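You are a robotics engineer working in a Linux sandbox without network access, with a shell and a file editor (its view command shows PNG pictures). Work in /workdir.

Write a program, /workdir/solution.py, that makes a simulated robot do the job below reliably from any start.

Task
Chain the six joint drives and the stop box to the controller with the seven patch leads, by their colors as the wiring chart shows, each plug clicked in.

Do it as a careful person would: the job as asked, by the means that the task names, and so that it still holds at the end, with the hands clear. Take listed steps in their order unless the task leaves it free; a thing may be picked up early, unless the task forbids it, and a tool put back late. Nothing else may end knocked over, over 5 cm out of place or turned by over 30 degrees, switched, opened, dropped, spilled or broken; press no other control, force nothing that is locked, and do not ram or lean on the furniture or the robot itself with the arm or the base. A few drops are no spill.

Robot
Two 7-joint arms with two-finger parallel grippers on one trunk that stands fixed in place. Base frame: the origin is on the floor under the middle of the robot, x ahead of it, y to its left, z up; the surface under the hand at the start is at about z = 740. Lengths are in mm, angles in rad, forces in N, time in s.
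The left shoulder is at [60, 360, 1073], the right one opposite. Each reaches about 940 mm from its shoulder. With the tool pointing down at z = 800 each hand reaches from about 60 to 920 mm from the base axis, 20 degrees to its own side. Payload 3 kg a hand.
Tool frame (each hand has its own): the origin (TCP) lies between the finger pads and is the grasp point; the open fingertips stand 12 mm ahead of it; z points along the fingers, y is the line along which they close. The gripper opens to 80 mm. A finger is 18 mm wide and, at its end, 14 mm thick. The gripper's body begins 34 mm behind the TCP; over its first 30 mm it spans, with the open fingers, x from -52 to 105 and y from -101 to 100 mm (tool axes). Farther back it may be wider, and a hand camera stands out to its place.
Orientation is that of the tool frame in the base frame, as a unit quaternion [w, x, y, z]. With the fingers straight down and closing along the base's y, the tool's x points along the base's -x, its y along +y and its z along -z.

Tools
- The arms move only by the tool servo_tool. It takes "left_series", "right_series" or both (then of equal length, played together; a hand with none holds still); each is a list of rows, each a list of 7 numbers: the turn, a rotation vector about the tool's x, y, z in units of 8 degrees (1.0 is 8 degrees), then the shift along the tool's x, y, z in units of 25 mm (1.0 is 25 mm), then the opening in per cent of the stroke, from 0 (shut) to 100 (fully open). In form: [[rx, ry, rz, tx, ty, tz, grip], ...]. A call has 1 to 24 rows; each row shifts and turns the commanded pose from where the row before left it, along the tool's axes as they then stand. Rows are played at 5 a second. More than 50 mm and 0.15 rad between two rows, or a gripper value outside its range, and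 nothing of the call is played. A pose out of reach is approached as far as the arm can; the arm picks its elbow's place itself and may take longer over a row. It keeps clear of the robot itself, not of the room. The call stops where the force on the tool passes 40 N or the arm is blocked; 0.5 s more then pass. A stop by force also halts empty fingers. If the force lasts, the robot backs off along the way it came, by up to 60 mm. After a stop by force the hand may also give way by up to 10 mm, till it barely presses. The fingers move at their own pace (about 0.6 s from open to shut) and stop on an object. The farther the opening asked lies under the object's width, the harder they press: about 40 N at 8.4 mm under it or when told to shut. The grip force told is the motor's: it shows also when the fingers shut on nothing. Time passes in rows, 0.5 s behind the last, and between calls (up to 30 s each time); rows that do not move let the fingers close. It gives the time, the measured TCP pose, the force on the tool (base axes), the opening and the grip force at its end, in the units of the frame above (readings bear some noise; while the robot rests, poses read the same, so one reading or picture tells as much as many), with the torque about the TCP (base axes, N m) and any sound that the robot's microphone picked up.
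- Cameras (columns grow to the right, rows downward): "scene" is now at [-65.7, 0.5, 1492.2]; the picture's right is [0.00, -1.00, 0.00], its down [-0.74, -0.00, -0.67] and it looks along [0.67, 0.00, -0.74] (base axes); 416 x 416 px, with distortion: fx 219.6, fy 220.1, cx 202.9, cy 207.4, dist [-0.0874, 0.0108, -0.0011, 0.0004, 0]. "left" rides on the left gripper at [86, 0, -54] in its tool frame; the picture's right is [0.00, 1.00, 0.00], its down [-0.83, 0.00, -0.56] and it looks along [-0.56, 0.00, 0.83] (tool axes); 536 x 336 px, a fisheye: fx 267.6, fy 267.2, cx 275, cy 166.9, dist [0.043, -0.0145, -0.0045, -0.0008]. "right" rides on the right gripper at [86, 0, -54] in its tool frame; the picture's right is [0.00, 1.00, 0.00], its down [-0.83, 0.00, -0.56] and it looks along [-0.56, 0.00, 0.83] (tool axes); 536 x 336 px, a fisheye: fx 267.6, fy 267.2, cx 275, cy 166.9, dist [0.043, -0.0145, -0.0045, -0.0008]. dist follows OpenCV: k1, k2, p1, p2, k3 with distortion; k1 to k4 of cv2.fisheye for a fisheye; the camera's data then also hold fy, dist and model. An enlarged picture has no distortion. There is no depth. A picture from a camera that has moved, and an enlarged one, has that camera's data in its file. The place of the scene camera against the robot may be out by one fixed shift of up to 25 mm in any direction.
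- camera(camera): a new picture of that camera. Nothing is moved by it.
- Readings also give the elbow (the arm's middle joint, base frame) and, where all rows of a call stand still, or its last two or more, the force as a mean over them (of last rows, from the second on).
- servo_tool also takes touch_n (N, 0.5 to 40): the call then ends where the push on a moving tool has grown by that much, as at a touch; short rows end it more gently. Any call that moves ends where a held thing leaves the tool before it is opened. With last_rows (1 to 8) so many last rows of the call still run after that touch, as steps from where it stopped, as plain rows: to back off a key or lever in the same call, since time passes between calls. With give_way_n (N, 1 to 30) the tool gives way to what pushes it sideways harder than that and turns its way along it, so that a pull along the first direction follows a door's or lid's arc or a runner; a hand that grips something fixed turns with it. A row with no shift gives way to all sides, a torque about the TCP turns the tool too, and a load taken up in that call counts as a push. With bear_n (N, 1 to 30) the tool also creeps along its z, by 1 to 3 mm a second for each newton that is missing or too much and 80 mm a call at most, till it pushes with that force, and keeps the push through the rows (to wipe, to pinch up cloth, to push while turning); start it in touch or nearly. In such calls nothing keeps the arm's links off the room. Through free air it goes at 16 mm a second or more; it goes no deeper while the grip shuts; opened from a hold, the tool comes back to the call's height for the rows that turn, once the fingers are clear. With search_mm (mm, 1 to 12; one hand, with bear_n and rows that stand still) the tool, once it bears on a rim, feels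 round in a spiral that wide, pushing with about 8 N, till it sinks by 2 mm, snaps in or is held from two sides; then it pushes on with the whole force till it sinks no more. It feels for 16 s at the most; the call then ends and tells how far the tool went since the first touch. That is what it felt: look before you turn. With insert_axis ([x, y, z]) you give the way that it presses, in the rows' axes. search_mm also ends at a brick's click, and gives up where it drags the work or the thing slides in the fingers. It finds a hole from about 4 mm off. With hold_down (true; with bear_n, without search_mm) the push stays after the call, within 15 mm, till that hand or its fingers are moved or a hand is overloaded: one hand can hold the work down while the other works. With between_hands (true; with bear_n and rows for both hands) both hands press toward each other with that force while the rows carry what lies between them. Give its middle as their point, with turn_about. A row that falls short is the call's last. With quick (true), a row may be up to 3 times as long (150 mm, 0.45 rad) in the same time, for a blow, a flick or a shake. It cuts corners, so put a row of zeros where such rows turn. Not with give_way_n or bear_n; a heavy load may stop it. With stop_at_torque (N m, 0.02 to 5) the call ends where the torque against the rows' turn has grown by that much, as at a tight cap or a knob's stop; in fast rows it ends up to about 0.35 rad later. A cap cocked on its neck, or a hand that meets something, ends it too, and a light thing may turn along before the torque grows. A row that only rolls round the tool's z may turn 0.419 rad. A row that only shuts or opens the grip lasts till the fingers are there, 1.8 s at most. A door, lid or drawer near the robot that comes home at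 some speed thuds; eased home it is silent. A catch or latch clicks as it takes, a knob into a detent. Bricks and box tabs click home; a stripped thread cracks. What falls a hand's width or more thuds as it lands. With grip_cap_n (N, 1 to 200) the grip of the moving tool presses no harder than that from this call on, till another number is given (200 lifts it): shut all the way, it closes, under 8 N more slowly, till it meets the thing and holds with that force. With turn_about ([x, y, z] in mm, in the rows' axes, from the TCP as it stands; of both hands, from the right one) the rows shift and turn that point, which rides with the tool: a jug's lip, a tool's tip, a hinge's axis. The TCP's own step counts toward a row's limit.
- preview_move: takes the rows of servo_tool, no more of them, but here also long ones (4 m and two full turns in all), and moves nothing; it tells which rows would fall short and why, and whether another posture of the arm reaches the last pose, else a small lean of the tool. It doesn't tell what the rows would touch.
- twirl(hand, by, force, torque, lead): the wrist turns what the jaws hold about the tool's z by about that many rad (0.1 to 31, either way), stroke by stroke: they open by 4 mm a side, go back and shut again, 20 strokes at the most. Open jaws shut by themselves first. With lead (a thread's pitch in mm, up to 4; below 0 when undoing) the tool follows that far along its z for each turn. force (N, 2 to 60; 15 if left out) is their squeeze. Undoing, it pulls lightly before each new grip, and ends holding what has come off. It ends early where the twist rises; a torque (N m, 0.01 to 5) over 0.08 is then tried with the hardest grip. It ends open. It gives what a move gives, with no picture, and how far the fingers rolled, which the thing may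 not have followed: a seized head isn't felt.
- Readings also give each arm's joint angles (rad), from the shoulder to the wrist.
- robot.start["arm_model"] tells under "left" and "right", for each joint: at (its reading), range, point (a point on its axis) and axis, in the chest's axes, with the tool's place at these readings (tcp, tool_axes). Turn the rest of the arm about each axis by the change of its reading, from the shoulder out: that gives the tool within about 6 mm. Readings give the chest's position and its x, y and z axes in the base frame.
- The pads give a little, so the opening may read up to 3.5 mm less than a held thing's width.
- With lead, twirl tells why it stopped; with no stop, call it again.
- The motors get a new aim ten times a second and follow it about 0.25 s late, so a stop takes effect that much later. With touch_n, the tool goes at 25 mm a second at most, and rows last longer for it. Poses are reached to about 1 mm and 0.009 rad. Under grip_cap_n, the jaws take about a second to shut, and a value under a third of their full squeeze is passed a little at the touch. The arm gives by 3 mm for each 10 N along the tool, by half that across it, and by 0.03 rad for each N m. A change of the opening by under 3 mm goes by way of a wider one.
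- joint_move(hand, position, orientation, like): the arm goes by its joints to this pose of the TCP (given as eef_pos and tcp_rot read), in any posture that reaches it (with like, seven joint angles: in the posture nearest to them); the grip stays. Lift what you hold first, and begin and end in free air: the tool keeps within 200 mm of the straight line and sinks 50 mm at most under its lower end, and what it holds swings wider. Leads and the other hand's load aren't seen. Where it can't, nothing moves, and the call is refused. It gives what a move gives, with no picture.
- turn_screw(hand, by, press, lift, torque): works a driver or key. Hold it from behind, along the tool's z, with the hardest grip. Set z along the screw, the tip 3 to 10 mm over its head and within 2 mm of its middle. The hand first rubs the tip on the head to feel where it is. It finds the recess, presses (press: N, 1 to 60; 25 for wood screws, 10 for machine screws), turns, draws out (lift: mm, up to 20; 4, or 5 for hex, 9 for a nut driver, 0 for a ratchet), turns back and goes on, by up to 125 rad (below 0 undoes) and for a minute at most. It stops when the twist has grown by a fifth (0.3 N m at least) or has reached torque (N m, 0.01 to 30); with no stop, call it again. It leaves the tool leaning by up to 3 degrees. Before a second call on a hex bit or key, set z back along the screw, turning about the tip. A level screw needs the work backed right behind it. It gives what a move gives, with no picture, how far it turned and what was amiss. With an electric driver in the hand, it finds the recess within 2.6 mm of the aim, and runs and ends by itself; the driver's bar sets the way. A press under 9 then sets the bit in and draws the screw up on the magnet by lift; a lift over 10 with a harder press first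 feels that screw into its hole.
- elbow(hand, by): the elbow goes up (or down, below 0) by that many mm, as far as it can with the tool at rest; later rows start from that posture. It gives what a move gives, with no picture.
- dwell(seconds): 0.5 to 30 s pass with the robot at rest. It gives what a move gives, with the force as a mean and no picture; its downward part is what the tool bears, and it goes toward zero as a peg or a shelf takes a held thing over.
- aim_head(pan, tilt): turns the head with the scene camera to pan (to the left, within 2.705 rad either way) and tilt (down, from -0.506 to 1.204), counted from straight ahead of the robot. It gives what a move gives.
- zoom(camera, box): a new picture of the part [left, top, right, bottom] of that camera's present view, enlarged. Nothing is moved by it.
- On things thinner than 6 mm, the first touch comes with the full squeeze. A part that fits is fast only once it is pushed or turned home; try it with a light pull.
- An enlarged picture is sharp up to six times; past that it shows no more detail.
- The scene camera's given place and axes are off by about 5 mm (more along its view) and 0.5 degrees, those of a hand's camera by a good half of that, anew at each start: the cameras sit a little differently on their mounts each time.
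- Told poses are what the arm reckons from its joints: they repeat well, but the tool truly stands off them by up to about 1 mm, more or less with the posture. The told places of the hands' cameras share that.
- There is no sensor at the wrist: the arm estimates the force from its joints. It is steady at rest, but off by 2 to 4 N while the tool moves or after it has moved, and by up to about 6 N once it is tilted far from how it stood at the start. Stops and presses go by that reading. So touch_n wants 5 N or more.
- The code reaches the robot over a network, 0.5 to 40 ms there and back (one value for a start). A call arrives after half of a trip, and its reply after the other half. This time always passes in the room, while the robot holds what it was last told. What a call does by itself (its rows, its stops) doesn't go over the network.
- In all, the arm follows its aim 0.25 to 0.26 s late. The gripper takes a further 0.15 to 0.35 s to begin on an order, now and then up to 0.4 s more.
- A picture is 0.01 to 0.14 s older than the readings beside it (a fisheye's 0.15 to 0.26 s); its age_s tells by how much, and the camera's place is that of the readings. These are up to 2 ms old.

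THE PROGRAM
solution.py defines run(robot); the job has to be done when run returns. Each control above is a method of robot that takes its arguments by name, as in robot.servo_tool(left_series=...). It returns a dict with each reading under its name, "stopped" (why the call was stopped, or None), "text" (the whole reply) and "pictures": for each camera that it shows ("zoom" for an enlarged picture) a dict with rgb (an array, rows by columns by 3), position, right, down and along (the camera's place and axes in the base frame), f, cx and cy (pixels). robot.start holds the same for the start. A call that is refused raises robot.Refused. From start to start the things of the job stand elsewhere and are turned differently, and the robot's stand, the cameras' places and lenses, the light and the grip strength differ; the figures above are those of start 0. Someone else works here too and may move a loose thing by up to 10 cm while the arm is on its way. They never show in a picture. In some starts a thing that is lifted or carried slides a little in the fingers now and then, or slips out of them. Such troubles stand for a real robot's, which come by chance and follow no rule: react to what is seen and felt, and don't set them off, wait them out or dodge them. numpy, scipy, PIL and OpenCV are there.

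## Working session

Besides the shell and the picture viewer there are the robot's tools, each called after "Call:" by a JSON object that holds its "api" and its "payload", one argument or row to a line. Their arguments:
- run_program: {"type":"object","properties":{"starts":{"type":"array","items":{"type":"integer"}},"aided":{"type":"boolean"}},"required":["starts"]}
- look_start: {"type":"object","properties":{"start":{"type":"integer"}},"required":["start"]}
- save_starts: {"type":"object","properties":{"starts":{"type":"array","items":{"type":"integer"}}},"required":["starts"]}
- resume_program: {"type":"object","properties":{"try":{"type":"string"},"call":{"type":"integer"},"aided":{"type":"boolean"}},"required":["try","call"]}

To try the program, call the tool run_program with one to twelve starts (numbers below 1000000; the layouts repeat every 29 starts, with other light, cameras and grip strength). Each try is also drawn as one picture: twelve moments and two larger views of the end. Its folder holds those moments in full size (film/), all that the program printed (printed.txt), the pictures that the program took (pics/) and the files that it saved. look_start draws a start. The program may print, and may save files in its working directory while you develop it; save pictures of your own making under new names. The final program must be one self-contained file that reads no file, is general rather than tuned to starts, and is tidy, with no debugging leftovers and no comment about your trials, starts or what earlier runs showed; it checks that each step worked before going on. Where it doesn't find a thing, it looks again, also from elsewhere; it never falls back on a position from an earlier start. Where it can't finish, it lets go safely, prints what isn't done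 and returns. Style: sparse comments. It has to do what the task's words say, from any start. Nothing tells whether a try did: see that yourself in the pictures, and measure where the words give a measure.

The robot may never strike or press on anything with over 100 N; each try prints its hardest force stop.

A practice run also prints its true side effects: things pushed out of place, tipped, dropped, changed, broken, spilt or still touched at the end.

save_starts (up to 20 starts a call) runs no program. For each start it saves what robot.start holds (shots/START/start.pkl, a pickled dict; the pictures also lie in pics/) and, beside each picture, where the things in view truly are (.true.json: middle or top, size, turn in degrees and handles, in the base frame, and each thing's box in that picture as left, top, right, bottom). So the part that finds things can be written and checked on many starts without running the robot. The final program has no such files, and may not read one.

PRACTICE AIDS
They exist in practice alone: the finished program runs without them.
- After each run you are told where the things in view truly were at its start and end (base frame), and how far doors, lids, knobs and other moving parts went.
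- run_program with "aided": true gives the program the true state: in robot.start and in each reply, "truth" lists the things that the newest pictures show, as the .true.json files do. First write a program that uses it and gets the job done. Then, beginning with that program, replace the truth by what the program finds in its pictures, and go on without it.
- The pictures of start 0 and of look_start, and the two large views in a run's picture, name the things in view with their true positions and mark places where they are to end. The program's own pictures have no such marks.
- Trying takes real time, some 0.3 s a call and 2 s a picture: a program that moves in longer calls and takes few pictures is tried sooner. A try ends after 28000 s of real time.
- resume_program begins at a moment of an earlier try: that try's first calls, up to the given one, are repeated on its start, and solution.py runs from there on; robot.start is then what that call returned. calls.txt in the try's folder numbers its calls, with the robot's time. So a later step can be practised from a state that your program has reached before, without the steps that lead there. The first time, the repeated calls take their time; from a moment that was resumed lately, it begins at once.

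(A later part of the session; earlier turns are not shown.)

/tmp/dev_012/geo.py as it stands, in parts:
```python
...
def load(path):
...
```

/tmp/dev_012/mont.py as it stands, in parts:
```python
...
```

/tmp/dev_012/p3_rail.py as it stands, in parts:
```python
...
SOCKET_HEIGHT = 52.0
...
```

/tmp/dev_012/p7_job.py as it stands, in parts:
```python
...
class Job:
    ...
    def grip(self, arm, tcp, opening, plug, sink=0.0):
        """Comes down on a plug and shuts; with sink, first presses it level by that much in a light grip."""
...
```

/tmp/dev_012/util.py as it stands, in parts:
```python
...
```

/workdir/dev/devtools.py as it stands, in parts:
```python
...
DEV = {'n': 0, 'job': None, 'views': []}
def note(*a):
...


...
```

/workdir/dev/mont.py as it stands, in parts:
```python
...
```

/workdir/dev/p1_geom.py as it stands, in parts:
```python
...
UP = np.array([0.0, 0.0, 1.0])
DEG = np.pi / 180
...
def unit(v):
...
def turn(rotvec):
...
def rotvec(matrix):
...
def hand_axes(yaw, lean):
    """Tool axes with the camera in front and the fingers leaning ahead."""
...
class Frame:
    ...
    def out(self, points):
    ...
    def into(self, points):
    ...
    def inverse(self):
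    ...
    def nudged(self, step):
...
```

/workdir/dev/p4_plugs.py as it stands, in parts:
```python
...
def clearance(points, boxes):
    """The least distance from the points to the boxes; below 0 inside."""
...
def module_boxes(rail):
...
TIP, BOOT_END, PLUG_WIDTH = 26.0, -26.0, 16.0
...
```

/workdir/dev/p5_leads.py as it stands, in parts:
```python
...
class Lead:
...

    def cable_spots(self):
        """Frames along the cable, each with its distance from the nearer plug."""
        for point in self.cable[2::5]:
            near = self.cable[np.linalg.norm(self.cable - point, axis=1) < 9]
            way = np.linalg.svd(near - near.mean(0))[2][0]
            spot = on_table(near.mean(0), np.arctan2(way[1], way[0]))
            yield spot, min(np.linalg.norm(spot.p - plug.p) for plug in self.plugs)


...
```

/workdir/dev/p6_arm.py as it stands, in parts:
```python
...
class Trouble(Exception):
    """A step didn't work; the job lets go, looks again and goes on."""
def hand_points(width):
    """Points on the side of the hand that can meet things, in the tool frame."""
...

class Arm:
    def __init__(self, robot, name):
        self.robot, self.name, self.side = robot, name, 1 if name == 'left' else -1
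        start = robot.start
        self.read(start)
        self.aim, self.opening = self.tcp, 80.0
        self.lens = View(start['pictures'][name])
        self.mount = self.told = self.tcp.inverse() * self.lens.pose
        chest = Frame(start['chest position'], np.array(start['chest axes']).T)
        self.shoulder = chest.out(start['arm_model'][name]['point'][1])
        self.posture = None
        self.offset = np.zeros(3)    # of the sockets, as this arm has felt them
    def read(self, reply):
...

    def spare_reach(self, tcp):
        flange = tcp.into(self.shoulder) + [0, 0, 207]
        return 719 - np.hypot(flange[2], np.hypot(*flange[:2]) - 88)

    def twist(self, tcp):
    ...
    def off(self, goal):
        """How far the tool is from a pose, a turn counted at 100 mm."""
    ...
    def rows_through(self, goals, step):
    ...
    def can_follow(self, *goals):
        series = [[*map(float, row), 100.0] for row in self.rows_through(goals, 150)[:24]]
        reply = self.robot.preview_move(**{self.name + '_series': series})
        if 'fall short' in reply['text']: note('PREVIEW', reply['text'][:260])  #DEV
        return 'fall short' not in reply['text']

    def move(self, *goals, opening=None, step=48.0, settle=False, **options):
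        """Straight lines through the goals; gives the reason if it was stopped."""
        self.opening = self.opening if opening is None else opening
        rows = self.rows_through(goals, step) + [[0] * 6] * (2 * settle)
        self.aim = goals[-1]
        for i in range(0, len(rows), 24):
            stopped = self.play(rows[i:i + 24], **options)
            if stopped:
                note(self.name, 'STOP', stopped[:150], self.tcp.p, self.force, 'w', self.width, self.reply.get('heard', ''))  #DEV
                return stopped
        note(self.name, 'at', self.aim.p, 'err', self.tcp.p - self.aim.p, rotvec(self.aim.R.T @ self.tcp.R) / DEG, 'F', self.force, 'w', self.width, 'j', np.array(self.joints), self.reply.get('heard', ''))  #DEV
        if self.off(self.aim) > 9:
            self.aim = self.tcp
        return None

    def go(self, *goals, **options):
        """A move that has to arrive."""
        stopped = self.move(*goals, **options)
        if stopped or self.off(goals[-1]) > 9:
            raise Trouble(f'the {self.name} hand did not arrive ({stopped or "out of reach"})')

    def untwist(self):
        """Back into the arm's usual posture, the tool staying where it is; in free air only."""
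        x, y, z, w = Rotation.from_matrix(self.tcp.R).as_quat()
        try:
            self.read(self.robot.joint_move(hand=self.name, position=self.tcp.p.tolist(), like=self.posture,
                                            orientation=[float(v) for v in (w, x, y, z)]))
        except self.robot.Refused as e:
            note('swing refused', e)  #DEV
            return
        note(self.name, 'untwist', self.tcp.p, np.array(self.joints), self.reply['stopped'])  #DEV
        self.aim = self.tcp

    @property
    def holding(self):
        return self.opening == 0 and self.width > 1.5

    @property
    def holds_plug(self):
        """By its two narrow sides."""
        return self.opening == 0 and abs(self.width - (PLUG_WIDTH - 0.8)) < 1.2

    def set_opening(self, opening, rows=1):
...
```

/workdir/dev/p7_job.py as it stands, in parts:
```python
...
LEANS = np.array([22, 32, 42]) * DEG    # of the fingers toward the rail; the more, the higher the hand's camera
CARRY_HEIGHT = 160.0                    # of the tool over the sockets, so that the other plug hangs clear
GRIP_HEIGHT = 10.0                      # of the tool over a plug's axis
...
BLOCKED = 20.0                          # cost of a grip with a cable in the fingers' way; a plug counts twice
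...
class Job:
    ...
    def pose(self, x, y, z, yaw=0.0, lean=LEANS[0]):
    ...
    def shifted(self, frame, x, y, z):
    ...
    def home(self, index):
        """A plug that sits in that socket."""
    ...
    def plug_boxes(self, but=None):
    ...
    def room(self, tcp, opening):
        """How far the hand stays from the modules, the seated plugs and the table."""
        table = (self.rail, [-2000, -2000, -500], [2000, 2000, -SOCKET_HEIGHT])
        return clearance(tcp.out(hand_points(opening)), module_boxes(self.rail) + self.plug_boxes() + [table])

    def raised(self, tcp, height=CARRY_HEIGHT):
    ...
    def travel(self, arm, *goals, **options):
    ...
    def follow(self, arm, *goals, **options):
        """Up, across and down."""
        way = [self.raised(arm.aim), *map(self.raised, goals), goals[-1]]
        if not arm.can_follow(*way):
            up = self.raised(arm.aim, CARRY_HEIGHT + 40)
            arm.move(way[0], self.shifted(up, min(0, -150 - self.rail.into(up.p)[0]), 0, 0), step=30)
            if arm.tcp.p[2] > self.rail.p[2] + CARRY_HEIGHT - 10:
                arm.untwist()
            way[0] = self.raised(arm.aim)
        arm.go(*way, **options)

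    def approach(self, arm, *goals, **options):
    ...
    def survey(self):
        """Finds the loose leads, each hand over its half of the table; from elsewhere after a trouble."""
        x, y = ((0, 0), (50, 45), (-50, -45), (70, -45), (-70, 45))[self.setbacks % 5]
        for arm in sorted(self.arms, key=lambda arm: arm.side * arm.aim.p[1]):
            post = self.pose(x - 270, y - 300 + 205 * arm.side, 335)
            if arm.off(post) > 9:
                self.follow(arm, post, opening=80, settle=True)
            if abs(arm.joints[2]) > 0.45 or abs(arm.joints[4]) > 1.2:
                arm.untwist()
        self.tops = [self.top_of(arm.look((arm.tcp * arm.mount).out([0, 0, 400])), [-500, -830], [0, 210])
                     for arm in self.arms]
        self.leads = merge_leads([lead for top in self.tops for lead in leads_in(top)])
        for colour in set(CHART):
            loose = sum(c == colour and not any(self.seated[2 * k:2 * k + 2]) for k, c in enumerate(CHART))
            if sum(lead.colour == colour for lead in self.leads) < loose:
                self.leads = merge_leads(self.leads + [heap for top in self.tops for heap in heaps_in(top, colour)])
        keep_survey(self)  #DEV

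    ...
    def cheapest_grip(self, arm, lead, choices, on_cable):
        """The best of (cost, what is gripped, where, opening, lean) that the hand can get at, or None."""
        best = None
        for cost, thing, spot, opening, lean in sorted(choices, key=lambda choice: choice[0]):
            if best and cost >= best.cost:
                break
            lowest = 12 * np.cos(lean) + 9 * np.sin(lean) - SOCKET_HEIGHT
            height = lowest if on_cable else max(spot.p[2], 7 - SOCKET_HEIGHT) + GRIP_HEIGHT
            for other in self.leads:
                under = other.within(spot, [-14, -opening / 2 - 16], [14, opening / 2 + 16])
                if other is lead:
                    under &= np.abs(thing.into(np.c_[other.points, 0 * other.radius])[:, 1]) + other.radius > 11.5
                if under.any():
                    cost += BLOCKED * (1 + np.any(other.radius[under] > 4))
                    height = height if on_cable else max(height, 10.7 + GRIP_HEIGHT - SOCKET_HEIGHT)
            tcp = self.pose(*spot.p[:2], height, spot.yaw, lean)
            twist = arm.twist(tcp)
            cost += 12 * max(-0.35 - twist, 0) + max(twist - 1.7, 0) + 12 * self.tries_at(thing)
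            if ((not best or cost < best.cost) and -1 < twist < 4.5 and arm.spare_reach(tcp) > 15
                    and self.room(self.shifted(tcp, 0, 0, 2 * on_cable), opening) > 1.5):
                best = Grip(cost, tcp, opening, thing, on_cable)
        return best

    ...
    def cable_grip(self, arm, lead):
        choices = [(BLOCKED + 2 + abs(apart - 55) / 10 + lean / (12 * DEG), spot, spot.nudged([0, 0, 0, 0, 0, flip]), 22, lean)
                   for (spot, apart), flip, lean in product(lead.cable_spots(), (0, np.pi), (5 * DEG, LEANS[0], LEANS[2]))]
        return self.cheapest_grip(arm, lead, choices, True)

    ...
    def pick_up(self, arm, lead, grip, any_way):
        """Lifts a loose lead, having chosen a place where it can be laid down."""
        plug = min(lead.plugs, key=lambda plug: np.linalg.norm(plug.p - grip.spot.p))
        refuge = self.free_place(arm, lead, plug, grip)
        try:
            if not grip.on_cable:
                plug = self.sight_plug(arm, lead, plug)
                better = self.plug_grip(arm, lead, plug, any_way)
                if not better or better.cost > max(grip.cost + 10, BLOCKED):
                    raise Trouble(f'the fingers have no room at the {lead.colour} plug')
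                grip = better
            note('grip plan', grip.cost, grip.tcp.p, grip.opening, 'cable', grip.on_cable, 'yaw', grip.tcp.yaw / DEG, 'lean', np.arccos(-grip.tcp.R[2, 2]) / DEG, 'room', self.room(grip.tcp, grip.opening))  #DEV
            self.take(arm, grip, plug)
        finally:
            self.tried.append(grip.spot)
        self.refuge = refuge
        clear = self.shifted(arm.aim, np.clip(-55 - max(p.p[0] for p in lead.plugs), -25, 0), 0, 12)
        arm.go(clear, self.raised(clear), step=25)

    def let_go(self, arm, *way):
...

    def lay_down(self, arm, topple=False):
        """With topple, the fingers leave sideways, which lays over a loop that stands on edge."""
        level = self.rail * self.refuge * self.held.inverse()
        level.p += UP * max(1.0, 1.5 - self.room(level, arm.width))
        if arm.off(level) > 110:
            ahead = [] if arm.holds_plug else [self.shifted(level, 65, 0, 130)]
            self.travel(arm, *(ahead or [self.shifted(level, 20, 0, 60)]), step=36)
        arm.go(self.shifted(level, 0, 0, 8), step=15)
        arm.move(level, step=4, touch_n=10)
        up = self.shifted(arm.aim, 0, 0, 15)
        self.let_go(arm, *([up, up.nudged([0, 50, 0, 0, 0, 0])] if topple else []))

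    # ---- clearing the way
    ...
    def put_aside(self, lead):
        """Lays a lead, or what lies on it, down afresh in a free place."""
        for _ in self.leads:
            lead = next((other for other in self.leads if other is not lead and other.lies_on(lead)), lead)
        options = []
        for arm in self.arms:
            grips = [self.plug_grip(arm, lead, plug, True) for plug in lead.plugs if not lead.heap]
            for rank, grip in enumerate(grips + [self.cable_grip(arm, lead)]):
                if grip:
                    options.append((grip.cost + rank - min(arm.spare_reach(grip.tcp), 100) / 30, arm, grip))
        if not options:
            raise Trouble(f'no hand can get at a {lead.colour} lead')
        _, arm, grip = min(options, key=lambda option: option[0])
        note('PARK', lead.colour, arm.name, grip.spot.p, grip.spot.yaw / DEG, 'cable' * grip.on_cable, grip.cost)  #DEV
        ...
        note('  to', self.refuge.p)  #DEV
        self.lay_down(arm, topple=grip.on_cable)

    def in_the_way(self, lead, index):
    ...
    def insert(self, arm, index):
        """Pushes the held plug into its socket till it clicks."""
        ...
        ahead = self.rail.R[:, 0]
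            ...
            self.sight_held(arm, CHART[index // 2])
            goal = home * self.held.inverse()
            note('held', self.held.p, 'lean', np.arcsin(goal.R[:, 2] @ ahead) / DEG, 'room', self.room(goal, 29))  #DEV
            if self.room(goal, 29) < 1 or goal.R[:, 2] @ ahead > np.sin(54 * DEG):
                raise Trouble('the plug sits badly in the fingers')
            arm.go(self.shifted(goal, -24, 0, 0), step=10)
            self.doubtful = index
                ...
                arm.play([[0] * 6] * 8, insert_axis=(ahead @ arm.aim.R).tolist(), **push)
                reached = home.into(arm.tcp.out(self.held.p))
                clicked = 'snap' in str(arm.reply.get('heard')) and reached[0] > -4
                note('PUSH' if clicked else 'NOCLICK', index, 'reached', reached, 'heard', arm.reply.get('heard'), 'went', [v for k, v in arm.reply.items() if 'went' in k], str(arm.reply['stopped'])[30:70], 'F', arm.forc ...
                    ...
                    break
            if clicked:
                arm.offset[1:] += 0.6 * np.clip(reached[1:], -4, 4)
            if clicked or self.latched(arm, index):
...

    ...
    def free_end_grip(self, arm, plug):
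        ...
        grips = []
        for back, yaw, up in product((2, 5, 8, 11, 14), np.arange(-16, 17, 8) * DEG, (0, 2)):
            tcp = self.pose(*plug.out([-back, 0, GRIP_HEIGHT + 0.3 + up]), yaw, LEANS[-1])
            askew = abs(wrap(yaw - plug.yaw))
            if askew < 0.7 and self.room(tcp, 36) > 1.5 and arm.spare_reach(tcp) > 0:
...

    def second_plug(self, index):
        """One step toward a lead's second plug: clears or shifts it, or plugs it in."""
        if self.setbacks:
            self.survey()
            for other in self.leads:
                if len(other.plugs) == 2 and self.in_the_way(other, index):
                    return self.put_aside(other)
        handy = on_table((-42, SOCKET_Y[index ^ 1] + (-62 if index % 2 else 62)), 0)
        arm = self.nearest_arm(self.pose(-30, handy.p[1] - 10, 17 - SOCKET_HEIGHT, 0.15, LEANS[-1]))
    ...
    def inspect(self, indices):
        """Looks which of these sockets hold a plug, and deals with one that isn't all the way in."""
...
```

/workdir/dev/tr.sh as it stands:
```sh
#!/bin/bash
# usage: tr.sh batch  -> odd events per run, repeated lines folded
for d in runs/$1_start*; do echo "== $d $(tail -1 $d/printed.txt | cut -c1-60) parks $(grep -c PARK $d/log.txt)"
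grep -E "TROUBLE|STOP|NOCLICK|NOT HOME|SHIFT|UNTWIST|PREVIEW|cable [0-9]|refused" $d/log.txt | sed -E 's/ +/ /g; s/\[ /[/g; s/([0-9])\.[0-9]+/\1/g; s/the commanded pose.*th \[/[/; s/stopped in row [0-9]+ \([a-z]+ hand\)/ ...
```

View /tmp/a.png

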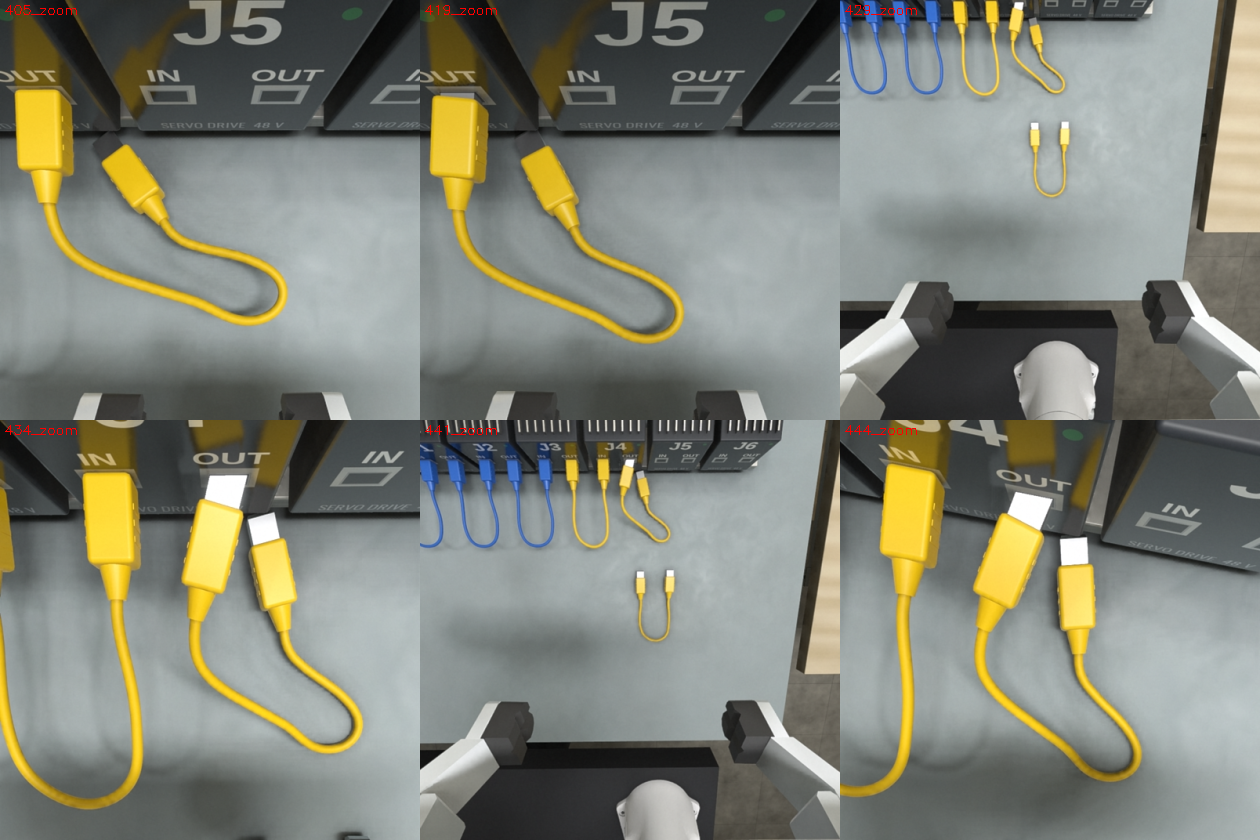

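```bash
cd /workdir; cat dev/lib.py; cat dev/build.py; cat > dev/x_bend.py <<'E'
import pickle,numpy as np
exec(open('dev/lib.py').read())
np.set_printoptions(precision=2,suppress=True,linewidth=200)
st=pickle.load(open('shots/0/start.pkl','rb'))
m=st['arm_model']['right']
print({k:np.array(v) for k,v in m.items()})
def fk(q):
    T=Frame([0,0,0],np.eye(3))
    for a,p,ax,v in zip(m['at'],m['point'],m['axis'],q):
        R=turn(unit(ax)*(v-a)); T=T*Frame(np.array(p)-R@p,R)
    return T*Frame(m['tcp'],np.array(m['tool_axes']).T)
sh=np.array(m['point'][1])
rng=np.random.default_rng(0)
for i in range(12):
    q=[rng.uniform(-.5,.5),rng.uniform(0,1),0,rng.uniform(1.5,2.6),0,rng.uniform(-.6,0),rng.uniform(-3.5,-2)]
    t=fk(q)
    fl=t.into(sh)+[0,0,207]; r=np.hypot(*fl[:2])-88; D=np.hypot(fl[2],r)
    bend=np.arctan2(r,-fl[2])-np.arccos((392.8**2+D*D-326.6**2)/(2*392.8*D))
    print(np.array(q),round(D),round(bend-q[5],3))
E
python3 dev/x_bend.py
```

```text
import glob,os
for _f in sorted(glob.glob(os.path.dirname(os.path.abspath(__file__))+'/p[0-9]_*.py')):
    exec(compile(open(_f).read(),_f,'exec'))
from util import *
_a=34.25*DEG
NOM=Frame([86,0,-54],np.array([[0,1,0],[-np.cos(_a),0,-np.sin(_a)],[-np.sin(_a),0,np.cos(_a)]]).T)
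def fixes009(s):
    d=f'runs/009_start{s}'
    f=sorted(glob.glob(d+'/pics/*zoom.png')); W=[float(l.split()[1]) for l in open(d+'/printed.txt') if l.startswith('W')]
    return [NOM.inverse()*fit_mount([View(pic(f[2*h])),View(pic(f[2*h+1]))],[80,W[h]],NOM) for h in (0,1)]
def fixed(path,fix):
    v=View(pic(path)); v.pose=v.pose*fix; return v
def rectify(v,o,ex,ey,nx,ny):
    X,Y=np.meshgrid(np.arange(nx),np.arange(ny))
    P=np.array(o)+X[...,None]*np.array(ex)+Y[...,None]*np.array(ey)
    return np.ascontiguousarray(sample(v.rgb,v.project(P))[:,:,::-1]).astype(np.uint8)
import sys,glob,re
mode=sys.argv[1] if len(sys.argv)>1 else 'dev'
s=''.join(open(f).read() for f in sorted(glob.glob('/workdir/dev/p[0-9]_*.py')))
if mode=='final':
    s=''.join(l for l in s.splitlines(True) if not l.rstrip().endswith('#DEV'))
else:
    s+=open('/workdir/dev/devtools.py').read()
    for extra in sys.argv[2:]: s+='\n\n'+open(extra).read()
open('/workdir/solution.py','w').write(s)
compile(s,'solution.py','exec'); print(len(s.splitlines()),'lines')
{'at': array([ 0.21, -0.07,  0.09,  2.08,  0.01,  1.12,  0.29]), 'range': array([[-2.86,  2.86],
       [-1.73,  1.73],
       [-2.86,  2.86],
       [ 0.1 ,  3.04],
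       [-2.86,  2.86],
       [-0.58,  3.12],
       [-3.65,  2.08]]), 'point': array([[  60. , -360. ,    0. ],
       [  60. , -360. ,    0. ],
       [  39.4, -364.3,  315.3],
       [ 118.2, -340.5,  320.8],
       [ 484.1, -230.8,  229.6],
       [ 484.1, -230.8,  229.6],
       [ 568.5, -205.7,  122.6]]), 'axis': array([[ 0.  ,  0.  ,  1.  ],
       [-0.2 ,  0.98,  0.  ],
       [-0.07, -0.01,  1.  ],
       [-0.29,  0.96, -0.01],
       [ 0.86,  0.26, -0.43],
       [-0.29,  0.96, -0.  ],
       [ 0.  , -0.  , -1.  ]]), 'slides': array([False, False, False, False, False, False, False]), 'tcp': array([ 568.5, -205.7,   22.6]), 'tool_axes': array([[-1., -0.,  0.],
       [-0.,  1., -0.],
       [ 0., -0., -1.]])}
[ 0.14  0.27  0.    1.55  0.   -0.59 -2.28] 618 0.212
[ 0.41  0.61  0.    2.3   0.   -0.27 -2.1 ] 440 0.212
[ 0.32  0.    0.    2.44  0.   -0.58 -2.41] 400 0.212
[-0.32  0.86  0.    2.1   0.   -0.42 -2.87] 496 0.212
[-0.47  0.12  0.    2.24  0.   -0.21 -2.58] 458 0.212
[-0.12  1.    0.    2.58  0.   -0.19 -2.52] 359 0.212
[ 0.19  0.39  0.    1.65  0.   -0.17 -2.71] 599 0.212
[-0.19  0.49  0.    2.48  0.   -0.04 -2.96] 389 0.212
[ 0.07  0.32  0.    2.15  0.   -0.4  -2.91] 481 0.212
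[ 0.39  0.23  0.    2.19  0.   -0.55 -2.25] 472 0.212
[ 0.29  0.24  0.    2.46  0.   -0.56 -3.  ] 394 0.212
[-0.35  0.45  0.    2.38  0.   -0.46 -3.42] 419 0.212
```

```bash
cd /workdir; cat > dev/x_bend.py <<'E'
import numpy as np
__file__='dev/lib.py'
exec(open('dev/lib.py').read())
np.set_printoptions(precision=0,suppress=True,linewidth=200)
sh=np.array([60,-360,1073.])
def spare(t):
    fl=t.into(sh)+[0,0,207]; r=np.hypot(*fl[:2])-88; D=np.hypot(fl[2],r)
    return np.arctan2(r,-fl[2])-np.arccos(min(1,(392.8**2+D*D-326.6**2)/(2*392.8*D)))+0.364
def maxlean(p,yaw=0):
    for l in range(0,90):
        if spare(Frame(p,hand_axes(yaw,l*DEG)))<0: return l-1
    return 90
for z in (757,805,860,952):
    print('z',z)
    for x in (420,480,560,640,673,693,715,765):
        print(x,[maxlean([x,y,z]) for y in (-500,-360,-250,-150,0,100)], 'yaw15',[maxlean([x,y,z],0.26) for y in (-500,-360,-250)])
E
python3 dev/x_bend.py; grep -h "\] held" runs/01[34]_*/log.txt | sed -E 's/.*lean ([-0-9.]+).*/\1/' | python3 -c "
import sys,numpy as np
a=np.array([float(l) for l in sys.stdin]); print(np.histogram(a,np.arange(0,70,3)))"; python3 - <<'E'
import glob,re
print(sorted({tuple(round(float(x)) for x in re.search(r'rail \[([^\]]*)\]',open(f).read())[1].split()[:2]) for f in glob.glob('/workdir/runs/01[234]_*/log.txt')}))
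E
```

```text
z 757
420 [24, 19, 22, 31, 90, 90] yaw15 [33, 20, 20]
480 [28, 24, 26, 34, 90, 90] yaw15 [38, 25, 25]
560 [34, 30, 32, 40, 90, 90] yaw15 [47, 32, 31]
640 [40, 36, 39, 46, 90, 90] yaw15 [90, 39, 38]
673 [43, 39, 42, 49, 90, 90] yaw15 [90, 42, 40]
693 [45, 41, 43, 52, 90, 90] yaw15 [90, 45, 42]
715 [47, 43, 45, 54, 90, 90] yaw15 [90, 47, 44]
765 [53, 48, 51, 90, 90, 90] yaw15 [90, 54, 50]
z 805
420 [29, 24, 27, 37, 90, 90] yaw15 [44, 25, 25]
480 [32, 28, 30, 39, 90, 90] yaw15 [46, 29, 29]
560 [37, 33, 36, 43, 90, 90] yaw15 [52, 36, 34]
640 [43, 39, 42, 49, 90, 90] yaw15 [90, 42, 40]
673 [46, 42, 44, 52, 90, 90] yaw15 [90, 45, 43]
693 [47, 43, 46, 54, 90, 90] yaw15 [90, 47, 45]
715 [49, 45, 48, 56, 90, 90] yaw15 [90, 49, 47]
765 [54, 50, 52, 63, 90, 90] yaw15 [90, 55, 51]
z 860
420 [36, 30, 34, 46, 90, 90] yaw15 [90, 32, 31]
480 [38, 33, 36, 46, 90, 90] yaw15 [90, 35, 34]
560 [42, 38, 40, 48, 90, 90] yaw15 [61, 40, 39]
640 [47, 43, 45, 53, 90, 90] yaw15 [90, 46, 44]
673 [49, 45, 48, 55, 90, 90] yaw15 [90, 49, 46]
693 [51, 47, 49, 57, 90, 90] yaw15 [90, 51, 48]
715 [52, 48, 51, 59, 90, 90] yaw15 [90, 53, 50]
765 [57, 53, 55, 64, 90, 90] yaw15 [90, 58, 54]
z 952
420 [51, 44, 48, 69, 90, 90] yaw15 [90, 47, 44]
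480 [50, 44, 48, 59, 90, 90] yaw15 [90, 47, 45]
560 [51, 47, 49, 58, 90, 90] yaw15 [90, 50, 47]
640 [54, 50, 53, 60, 90, 90] yaw15 [90, 54, 51]
673 [56, 52, 55, 62, 90, 90] yaw15 [90, 56, 53]
693 [57, 53, 56, 63, 90, 90] yaw15 [90, 58, 54]
715 [59, 55, 57, 65, 90, 90] yaw15 [90, 59, 56]
765 [62, 58, 61, 69, 90, 90] yaw15 [90, 64, 60]
(array([  0,   0,   2,   0,   0,   4, 105,  30,   2,   1,  13,   0,   2,
        90,  57,  23,   9,   5,   0,   0,   0,   0,   0]), array([ 0,  3,  6,  9, 12, 15, 18, 21, 24, 27, 30, 33, 36, 39, 42, 45, 48,
       51, 54, 57, 60, 63, 66, 69]))
[(741, 264), (742, 163), (742, 212), (742, 312), (742, 363), (743, 213), (743, 262), (743, 312), (743, 362), (744, 362), (745, 162), (745, 214), (790, 312), (791, 164), (791, 212), (791, 214), (791, 263), (792, 214), (792, 314), (792, 363), (793, 162), (793, 214), (793, 313), (793, 363), (794, 262)]
```

```bash
cd /workdir; python3 - <<'E'
import cv2,numpy as np
ims=[]
for n in (32,34,37,42,52,59,61,64,66,69):
    im=cv2.imread(f'runs/014_start51/survey{n:03d}.png')
    c=im[90:230,150:270]
    c=cv2.resize(c,None,fx=2.2,fy=2.2,interpolation=cv2.INTER_NEAREST); cv2.putText(c,str(n),(4,14),0,0.5,(0,0,255),1)
    ims.append(c)
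cv2.imwrite('/tmp/b.png',np.vstack([np.hstack(ims[:5]),np.hstack(ims[5:])]))
E
python3 dev/mont.py 4 330 runs/014_start51/pics/{296,401,407,442}_zoom.png; python3 -c "
import cv2,numpy as np
a=cv2.imread('/tmp/a.png');b=cv2.imread('/tmp/b.png');cv2.imwrite('/tmp/a.png',np.vstack([b,a[:,:b.shape[1]]]))"
```

```text
(no output)
```

View /tmp/a.png

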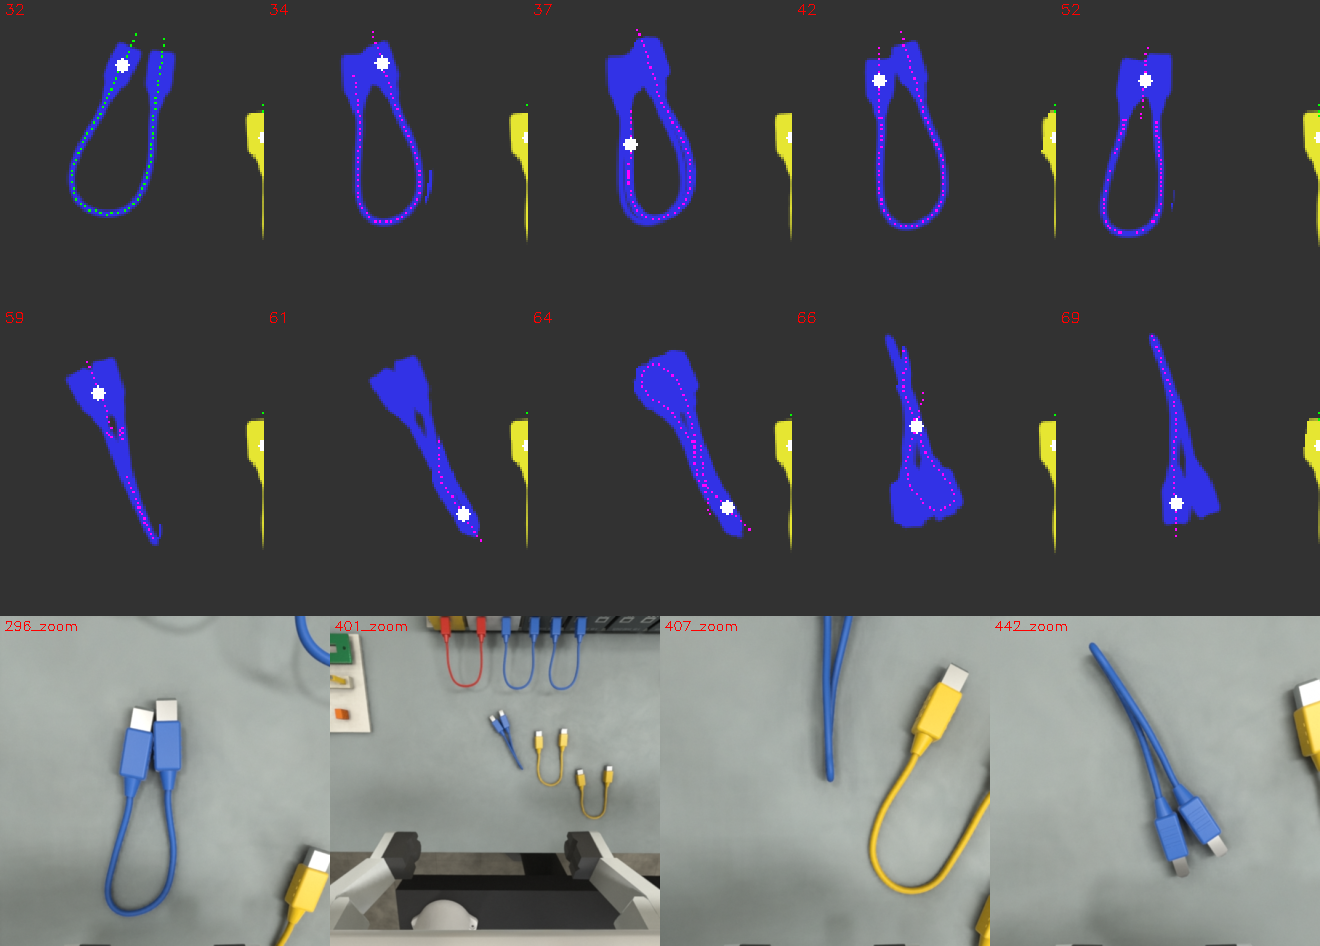

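```bash
cd /workdir; cp -r dev /tmp/dev_014; python3 - <<'E'
import re
def sub(path,a,b):
    s=open(path).read(); assert s.count(a)==1,(a,s.count(a)); open(path,'w').write(s.replace(a,b))
A='dev/p6_arm.py'; J='dev/p7_job.py'
sub(A,'''class Arm:
    def __init__''','''class Arm:
    UPPER, FORE = 326.6, 392.8

    def __init__''')
sub(A,'''    def spare_reach(self, tcp):
        flange = tcp.into(self.shoulder) + [0, 0, 207]
        return 719 - np.hypot(flange[2], np.hypot(*flange[:2]) - 88)
''','''    def wrist(self, tcp):
        """From the shoulder to the wrist, along the tool's z and across it."""
        x, y, z = tcp.into(self.shoulder)
        return -z - 207, np.hypot(x, y) - 88

    def spare_reach(self, tcp):
        return self.UPPER + self.FORE - np.hypot(*self.wrist(tcp))

    def spare_bend(self, tcp):
        """How much farther the wrist could tip the fingers up."""
        along, across = self.wrist(tcp)
        span = np.hypot(along, across)
        cos = (self.FORE ** 2 + span ** 2 - self.UPPER ** 2) / (2 * self.FORE * span)
        return np.arctan2(across, along) - np.arccos(min(cos, 1)) + 0.34

    def eased(self, tcp, pivot=(0, 0, 0)):
        """That pose, leaning less where the wrist can't bend so far."""
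        for _ in range(60):
            if self.spare_bend(tcp) < 0:
                R = turn([0, -0.5 * DEG, 0])
                tcp = tcp * Frame(pivot - R @ pivot, R)
        return tcp
''')
sub(A,'''        series = [[*map(float, row), 100.0] for row in self.rows_through(goals, 150)[:24]]
''','''        series = [[*map(float, row), 100.0] for row in self.rows_through(list(map(self.eased, goals)), 150)[:24]]
''')
sub(A,'''        rows = self.rows_through(goals, step) + [[0] * 6] * (2 * settle)
''','''        goals = list(map(self.eased, goals))
        rows = self.rows_through(goals, step) + [[0] * 6] * (2 * settle)
''')
sub(A,'''        if stopped or self.off(goals[-1]) > 9:
''','''        if stopped or self.off(self.eased(goals[-1])) > 9:
''')
s=open(A).read()
i=s.index('    def untwist'); j=s.index('    @property\n    def holding')
s=s[:i]+'''    def swing(self, goal):
        """By the joints, into the arm's usual posture; in free air only. Gives whether it got there."""
        x, y, z, w = map(float, Rotation.from_matrix(goal.R).as_quat())
        try:
            self.read(self.robot.joint_move(hand=self.name, position=goal.p.tolist(), orientation=[w, x, y, z],
                                            like=self.posture))
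        except self.robot.Refused as e:
            note('swing refused', e)  #DEV
            return False
        note(self.name, 'swing', self.tcp.p, self.off(goal), np.array(self.joints), self.reply['stopped'])  #DEV
        self.aim = self.tcp
        return self.off(goal) < 9

'''+s[j:]
open(A,'w').write(s)

sub(J,'''        """How far the hand stays from the modules, the seated plugs and the table."""
        table = (self.rail, [-2000, -2000, -500], [2000, 2000, -SOCKET_HEIGHT])
        return clearance(tcp.out(hand_points(opening)), module_boxes(self.rail) + self.plug_boxes() + [table])
''','''        """How far the hand, coming from above, stays from the modules, the seated plugs and the table."""
        table = (self.rail, [-2000, -2000, -500], [2000, 2000, -SOCKET_HEIGHT])
        plugs = [(frame, [*low[:2], -SOCKET_HEIGHT], high) for frame, low, high in self.plug_boxes()]
        return clearance(tcp.out(hand_points(opening)), module_boxes(self.rail) + plugs + [table])
''')
sub(J,'''        way = [self.raised(arm.aim), *map(self.raised, goals), goals[-1]]
        if not arm.can_follow(*way):
            up = self.raised(arm.aim, CARRY_HEIGHT + 40)
            arm.move(way[0], self.shifted(up, min(0, -150 - self.rail.into(up.p)[0]), 0, 0), step=30)
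            if arm.tcp.p[2] > self.rail.p[2] + CARRY_HEIGHT - 10:
                arm.untwist()
            way[0] = self.raised(arm.aim)
        arm.go(*way, **options)
''','''        way = [*map(self.raised, goals), goals[-1]]
        if not arm.holding or not arm.can_follow(self.raised(arm.aim), *way):
            if arm.off(self.raised(arm.aim)) > 9:
                arm.move(self.raised(arm.aim))
            if arm.holding:
                arm.move(self.shifted(arm.aim, min(0, -150 - self.rail.into(arm.aim.p)[0]), 0, 40), step=30)
            if self.rail.into(arm.tcp.p)[2] > CARRY_HEIGHT - 15:
                arm.swing(arm.aim if arm.holding else way[0])
        arm.go(self.raised(arm.aim), *way, **options)
''')
sub(J,'''            if abs(arm.joints[2]) > 0.45 or abs(arm.joints[4]) > 1.2:
                arm.untwist()
''','')
sub(J,'''            if ((not best or cost < best.cost) and -1 < twist < 4.5 and arm.spare_reach(tcp) > 15
                    and self.room''','''            if ((not best or cost < best.cost) and -1 < twist < 4.5 and arm.reaches(tcp, 15)
                    and self.room''')
sub(A,'''    def eased(self''','''    def reaches(self, tcp, margin):
        return self.spare_reach(tcp) > margin and self.spare_bend(tcp) > 0

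    def eased(self''')
sub(J,'''        choices = [(BLOCKED + 2 + abs(apart - 55) / 10 + lean / (12 * DEG), spot, spot.nudged([0, 0, 0, 0, 0, flip]), 22, lean)
                   for (spot, apart), flip, lean in product(lead.cable_spots(), (0, np.pi), (5 * DEG, LEANS[0], LEANS[2]))]
''','''        choices = [(14 + abs(apart - 48) / 6 + abs(off) / 5 + lean / (12 * DEG), spot,
                    spot.nudged([0, off, 0, 0, 0, flip]), 22, lean)
                   for (spot, apart), off, flip, lean
                   in product(lead.cable_spots(), (0, 5, -5), (0, np.pi), (5 * DEG, LEANS[0], LEANS[2]))]
''')
sub(J,'''    def lay_down(self, arm, topple=False):
        """With topple, the fingers leave sideways, which lays over a loop that stands on edge."""
        level = self.rail * self.refuge * self.held.inverse()
        level.p += UP * max(1.0, 1.5 - self.room(level, arm.width))
        if arm.off(level) > 110:
            ahead = [] if arm.holds_plug else [self.shifted(level, 65, 0, 130)]
            self.travel(arm, *(ahead or [self.shifted(level, 20, 0, 60)]), step=36)
        arm.go(self.shifted(level, 0, 0, 8), step=15)
        arm.move(level, step=4, touch_n=10)
        up = self.shifted(arm.aim, 0, 0, 15)
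        self.let_go(arm, *([up, up.nudged([0, 50, 0, 0, 0, 0])] if topple else []))
''','''    def lay_down(self, arm, side=0):
        """Coming from a side spreads the plugs; leaving that way lays over a loop that stands on edge."""
        level = arm.eased(self.rail * self.refuge * self.held.inverse())
        level.p += UP * max(1.0, 1.5 - self.room(level, arm.width))
        if arm.off(level) > 110:
            self.travel(arm, self.shifted(level, *((20, 0, 60) if arm.holds_plug else (65, 60 * side, 130))), step=36)
        arm.go(self.shifted(level, 0, 25 * side, 8), self.shifted(level, 0, 0, 8), step=15)
        arm.move(level, step=4, touch_n=10)
        self.let_go(arm, *(self.shifted(arm.aim, 0, y * side, 15) for y in (0, 50) if side))
''')
sub(J,'''        self.lay_down(arm, topple=grip.on_cable)
''','''        plug = lead.plug_near(grip.spot)
        self.lay_down(arm, grip.on_cable * np.copysign(1, (lead.middle - grip.spot.p[:2]) @ plug.R[:2, 1]))
''')
sub(J,'''        plug = min(lead.plugs, key=lambda plug: np.linalg.norm(plug.p - grip.spot.p))
''','''        plug = lead.plug_near(grip.spot)
''')
sub('dev/p5_leads.py','''    def cable_spots(self):''','''    def plug_near(self, spot):
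        return min(self.plugs, key=lambda plug: np.linalg.norm(plug.p - spot.p))

    def cable_spots(self):''')
sub('dev/p5_leads.py','''            yield spot, min(np.linalg.norm(spot.p - plug.p) for plug in self.plugs)''','''            yield spot, np.linalg.norm(spot.p - self.plug_near(spot).p)''')
sub(J,'''            goal = home * self.held.inverse()
            note('held', self.held.p, 'lean', np.arcsin(goal.R[:, 2] @ ahead) / DEG, 'room', self.room(goal, 29))  #DEV
            if self.room(goal, 29) < 1 or goal.R[:, 2] @ ahead > np.sin(54 * DEG):
                raise Trouble('the plug sits badly in the fingers')
''','''            level = self.shifted(home, -20, 0, 0) * self.held.inverse()
            goal = self.shifted(arm.eased(level, self.held.out([TIP - 6, 0, 0])), 20, 0, 0)
            tilt = np.linalg.norm(rotvec(goal.R.T @ level.R))
            note('held', self.held.p, 'lean', np.arcsin(level.R[:, 2] @ ahead) / DEG, 'room', self.room(goal, 29), 'TILT' * bool(tilt > 0.005), tilt / DEG)  #DEV
            if self.room(goal, 29) < 1 or level.R[:, 2] @ ahead > np.sin(54 * DEG) or tilt > 8 * DEG:
                raise Trouble('the plug sits badly in the fingers')
''')
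sub(J,'''                reached = home.into(arm.tcp.out(self.held.p))
''','''                reached = (arm.tcp.p - goal.p) @ self.rail.R
''')
sub(J,'''        for back, yaw, up in product((2, 5, 8, 11, 14), np.arange(-16, 17, 8) * DEG, (0, 2)):
            tcp = self.pose(*plug.out([-back, 0, GRIP_HEIGHT + 0.3 + up]), yaw, LEANS[-1])
''','''        for back, yaw, up in product((2, 5, 8, 11, 14), np.arange(-16, 17, 8) * DEG, (0, 2)):
            tcp = arm.eased(self.pose(*plug.out([-back, 0, GRIP_HEIGHT + 0.3 + up]), yaw, LEANS[-1]))
''')
sub(J,'''        if self.setbacks:
            self.survey()
            for other''','''        if self.setbacks:
            self.inspect([index ^ 1])
            if not self.seated[index ^ 1]:
                return
            self.survey()
            for other''')
E
grep -n "def nudged" -A6 dev/p1_geom.py; python3 - <<'E'
__file__='/workdir/dev/lib.py'
import sys; sys.path.insert(0,'/workdir/dev')
exec(open('/workdir/dev/lib.py').read())
t=Frame([0,0,0],hand_axes(0,40*DEG)); R=turn([0,-5*DEG,0]); u=t*Frame([0,0,0],R)
print(np.degrees(np.arcsin(u.R[0,2])))
E
```

```text
61:    def nudged(self, step):
62-        return self * Frame(step[:3], turn(step[3:6]))
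63-
64-    @property
65-    def yaw(self):
66-        return np.arctan2(self.R[1, 0], self.R[0, 0])
67-
35.0
```

```bash
cd /workdir; python3 - <<'E'
def sub(path,a,b):
    s=open(path).read(); assert s.count(a)==1,(a,s.count(a)); open(path,'w').write(s.replace(a,b))
J='dev/p7_job.py'
sub(J,'''            if clicked:
                arm.offset''','''            if clicked and tilt < 2 * DEG:
                arm.offset''')
sub(J,'''            if arm.off(post) > 9:
                self.follow(arm, post, opening=80, settle=True)
''','''            if arm.off(post) > 9:
                with suppress(Trouble):
                    self.follow(arm, post, opening=80, settle=True)
''')
E
sed -i 's/TROUBLE|STOP|NOCLICK/TROUBLE|STOP|TILT|NOCLICK/' dev/tr.sh; python3 dev/build.py dev
```

```text
1422 lines
```

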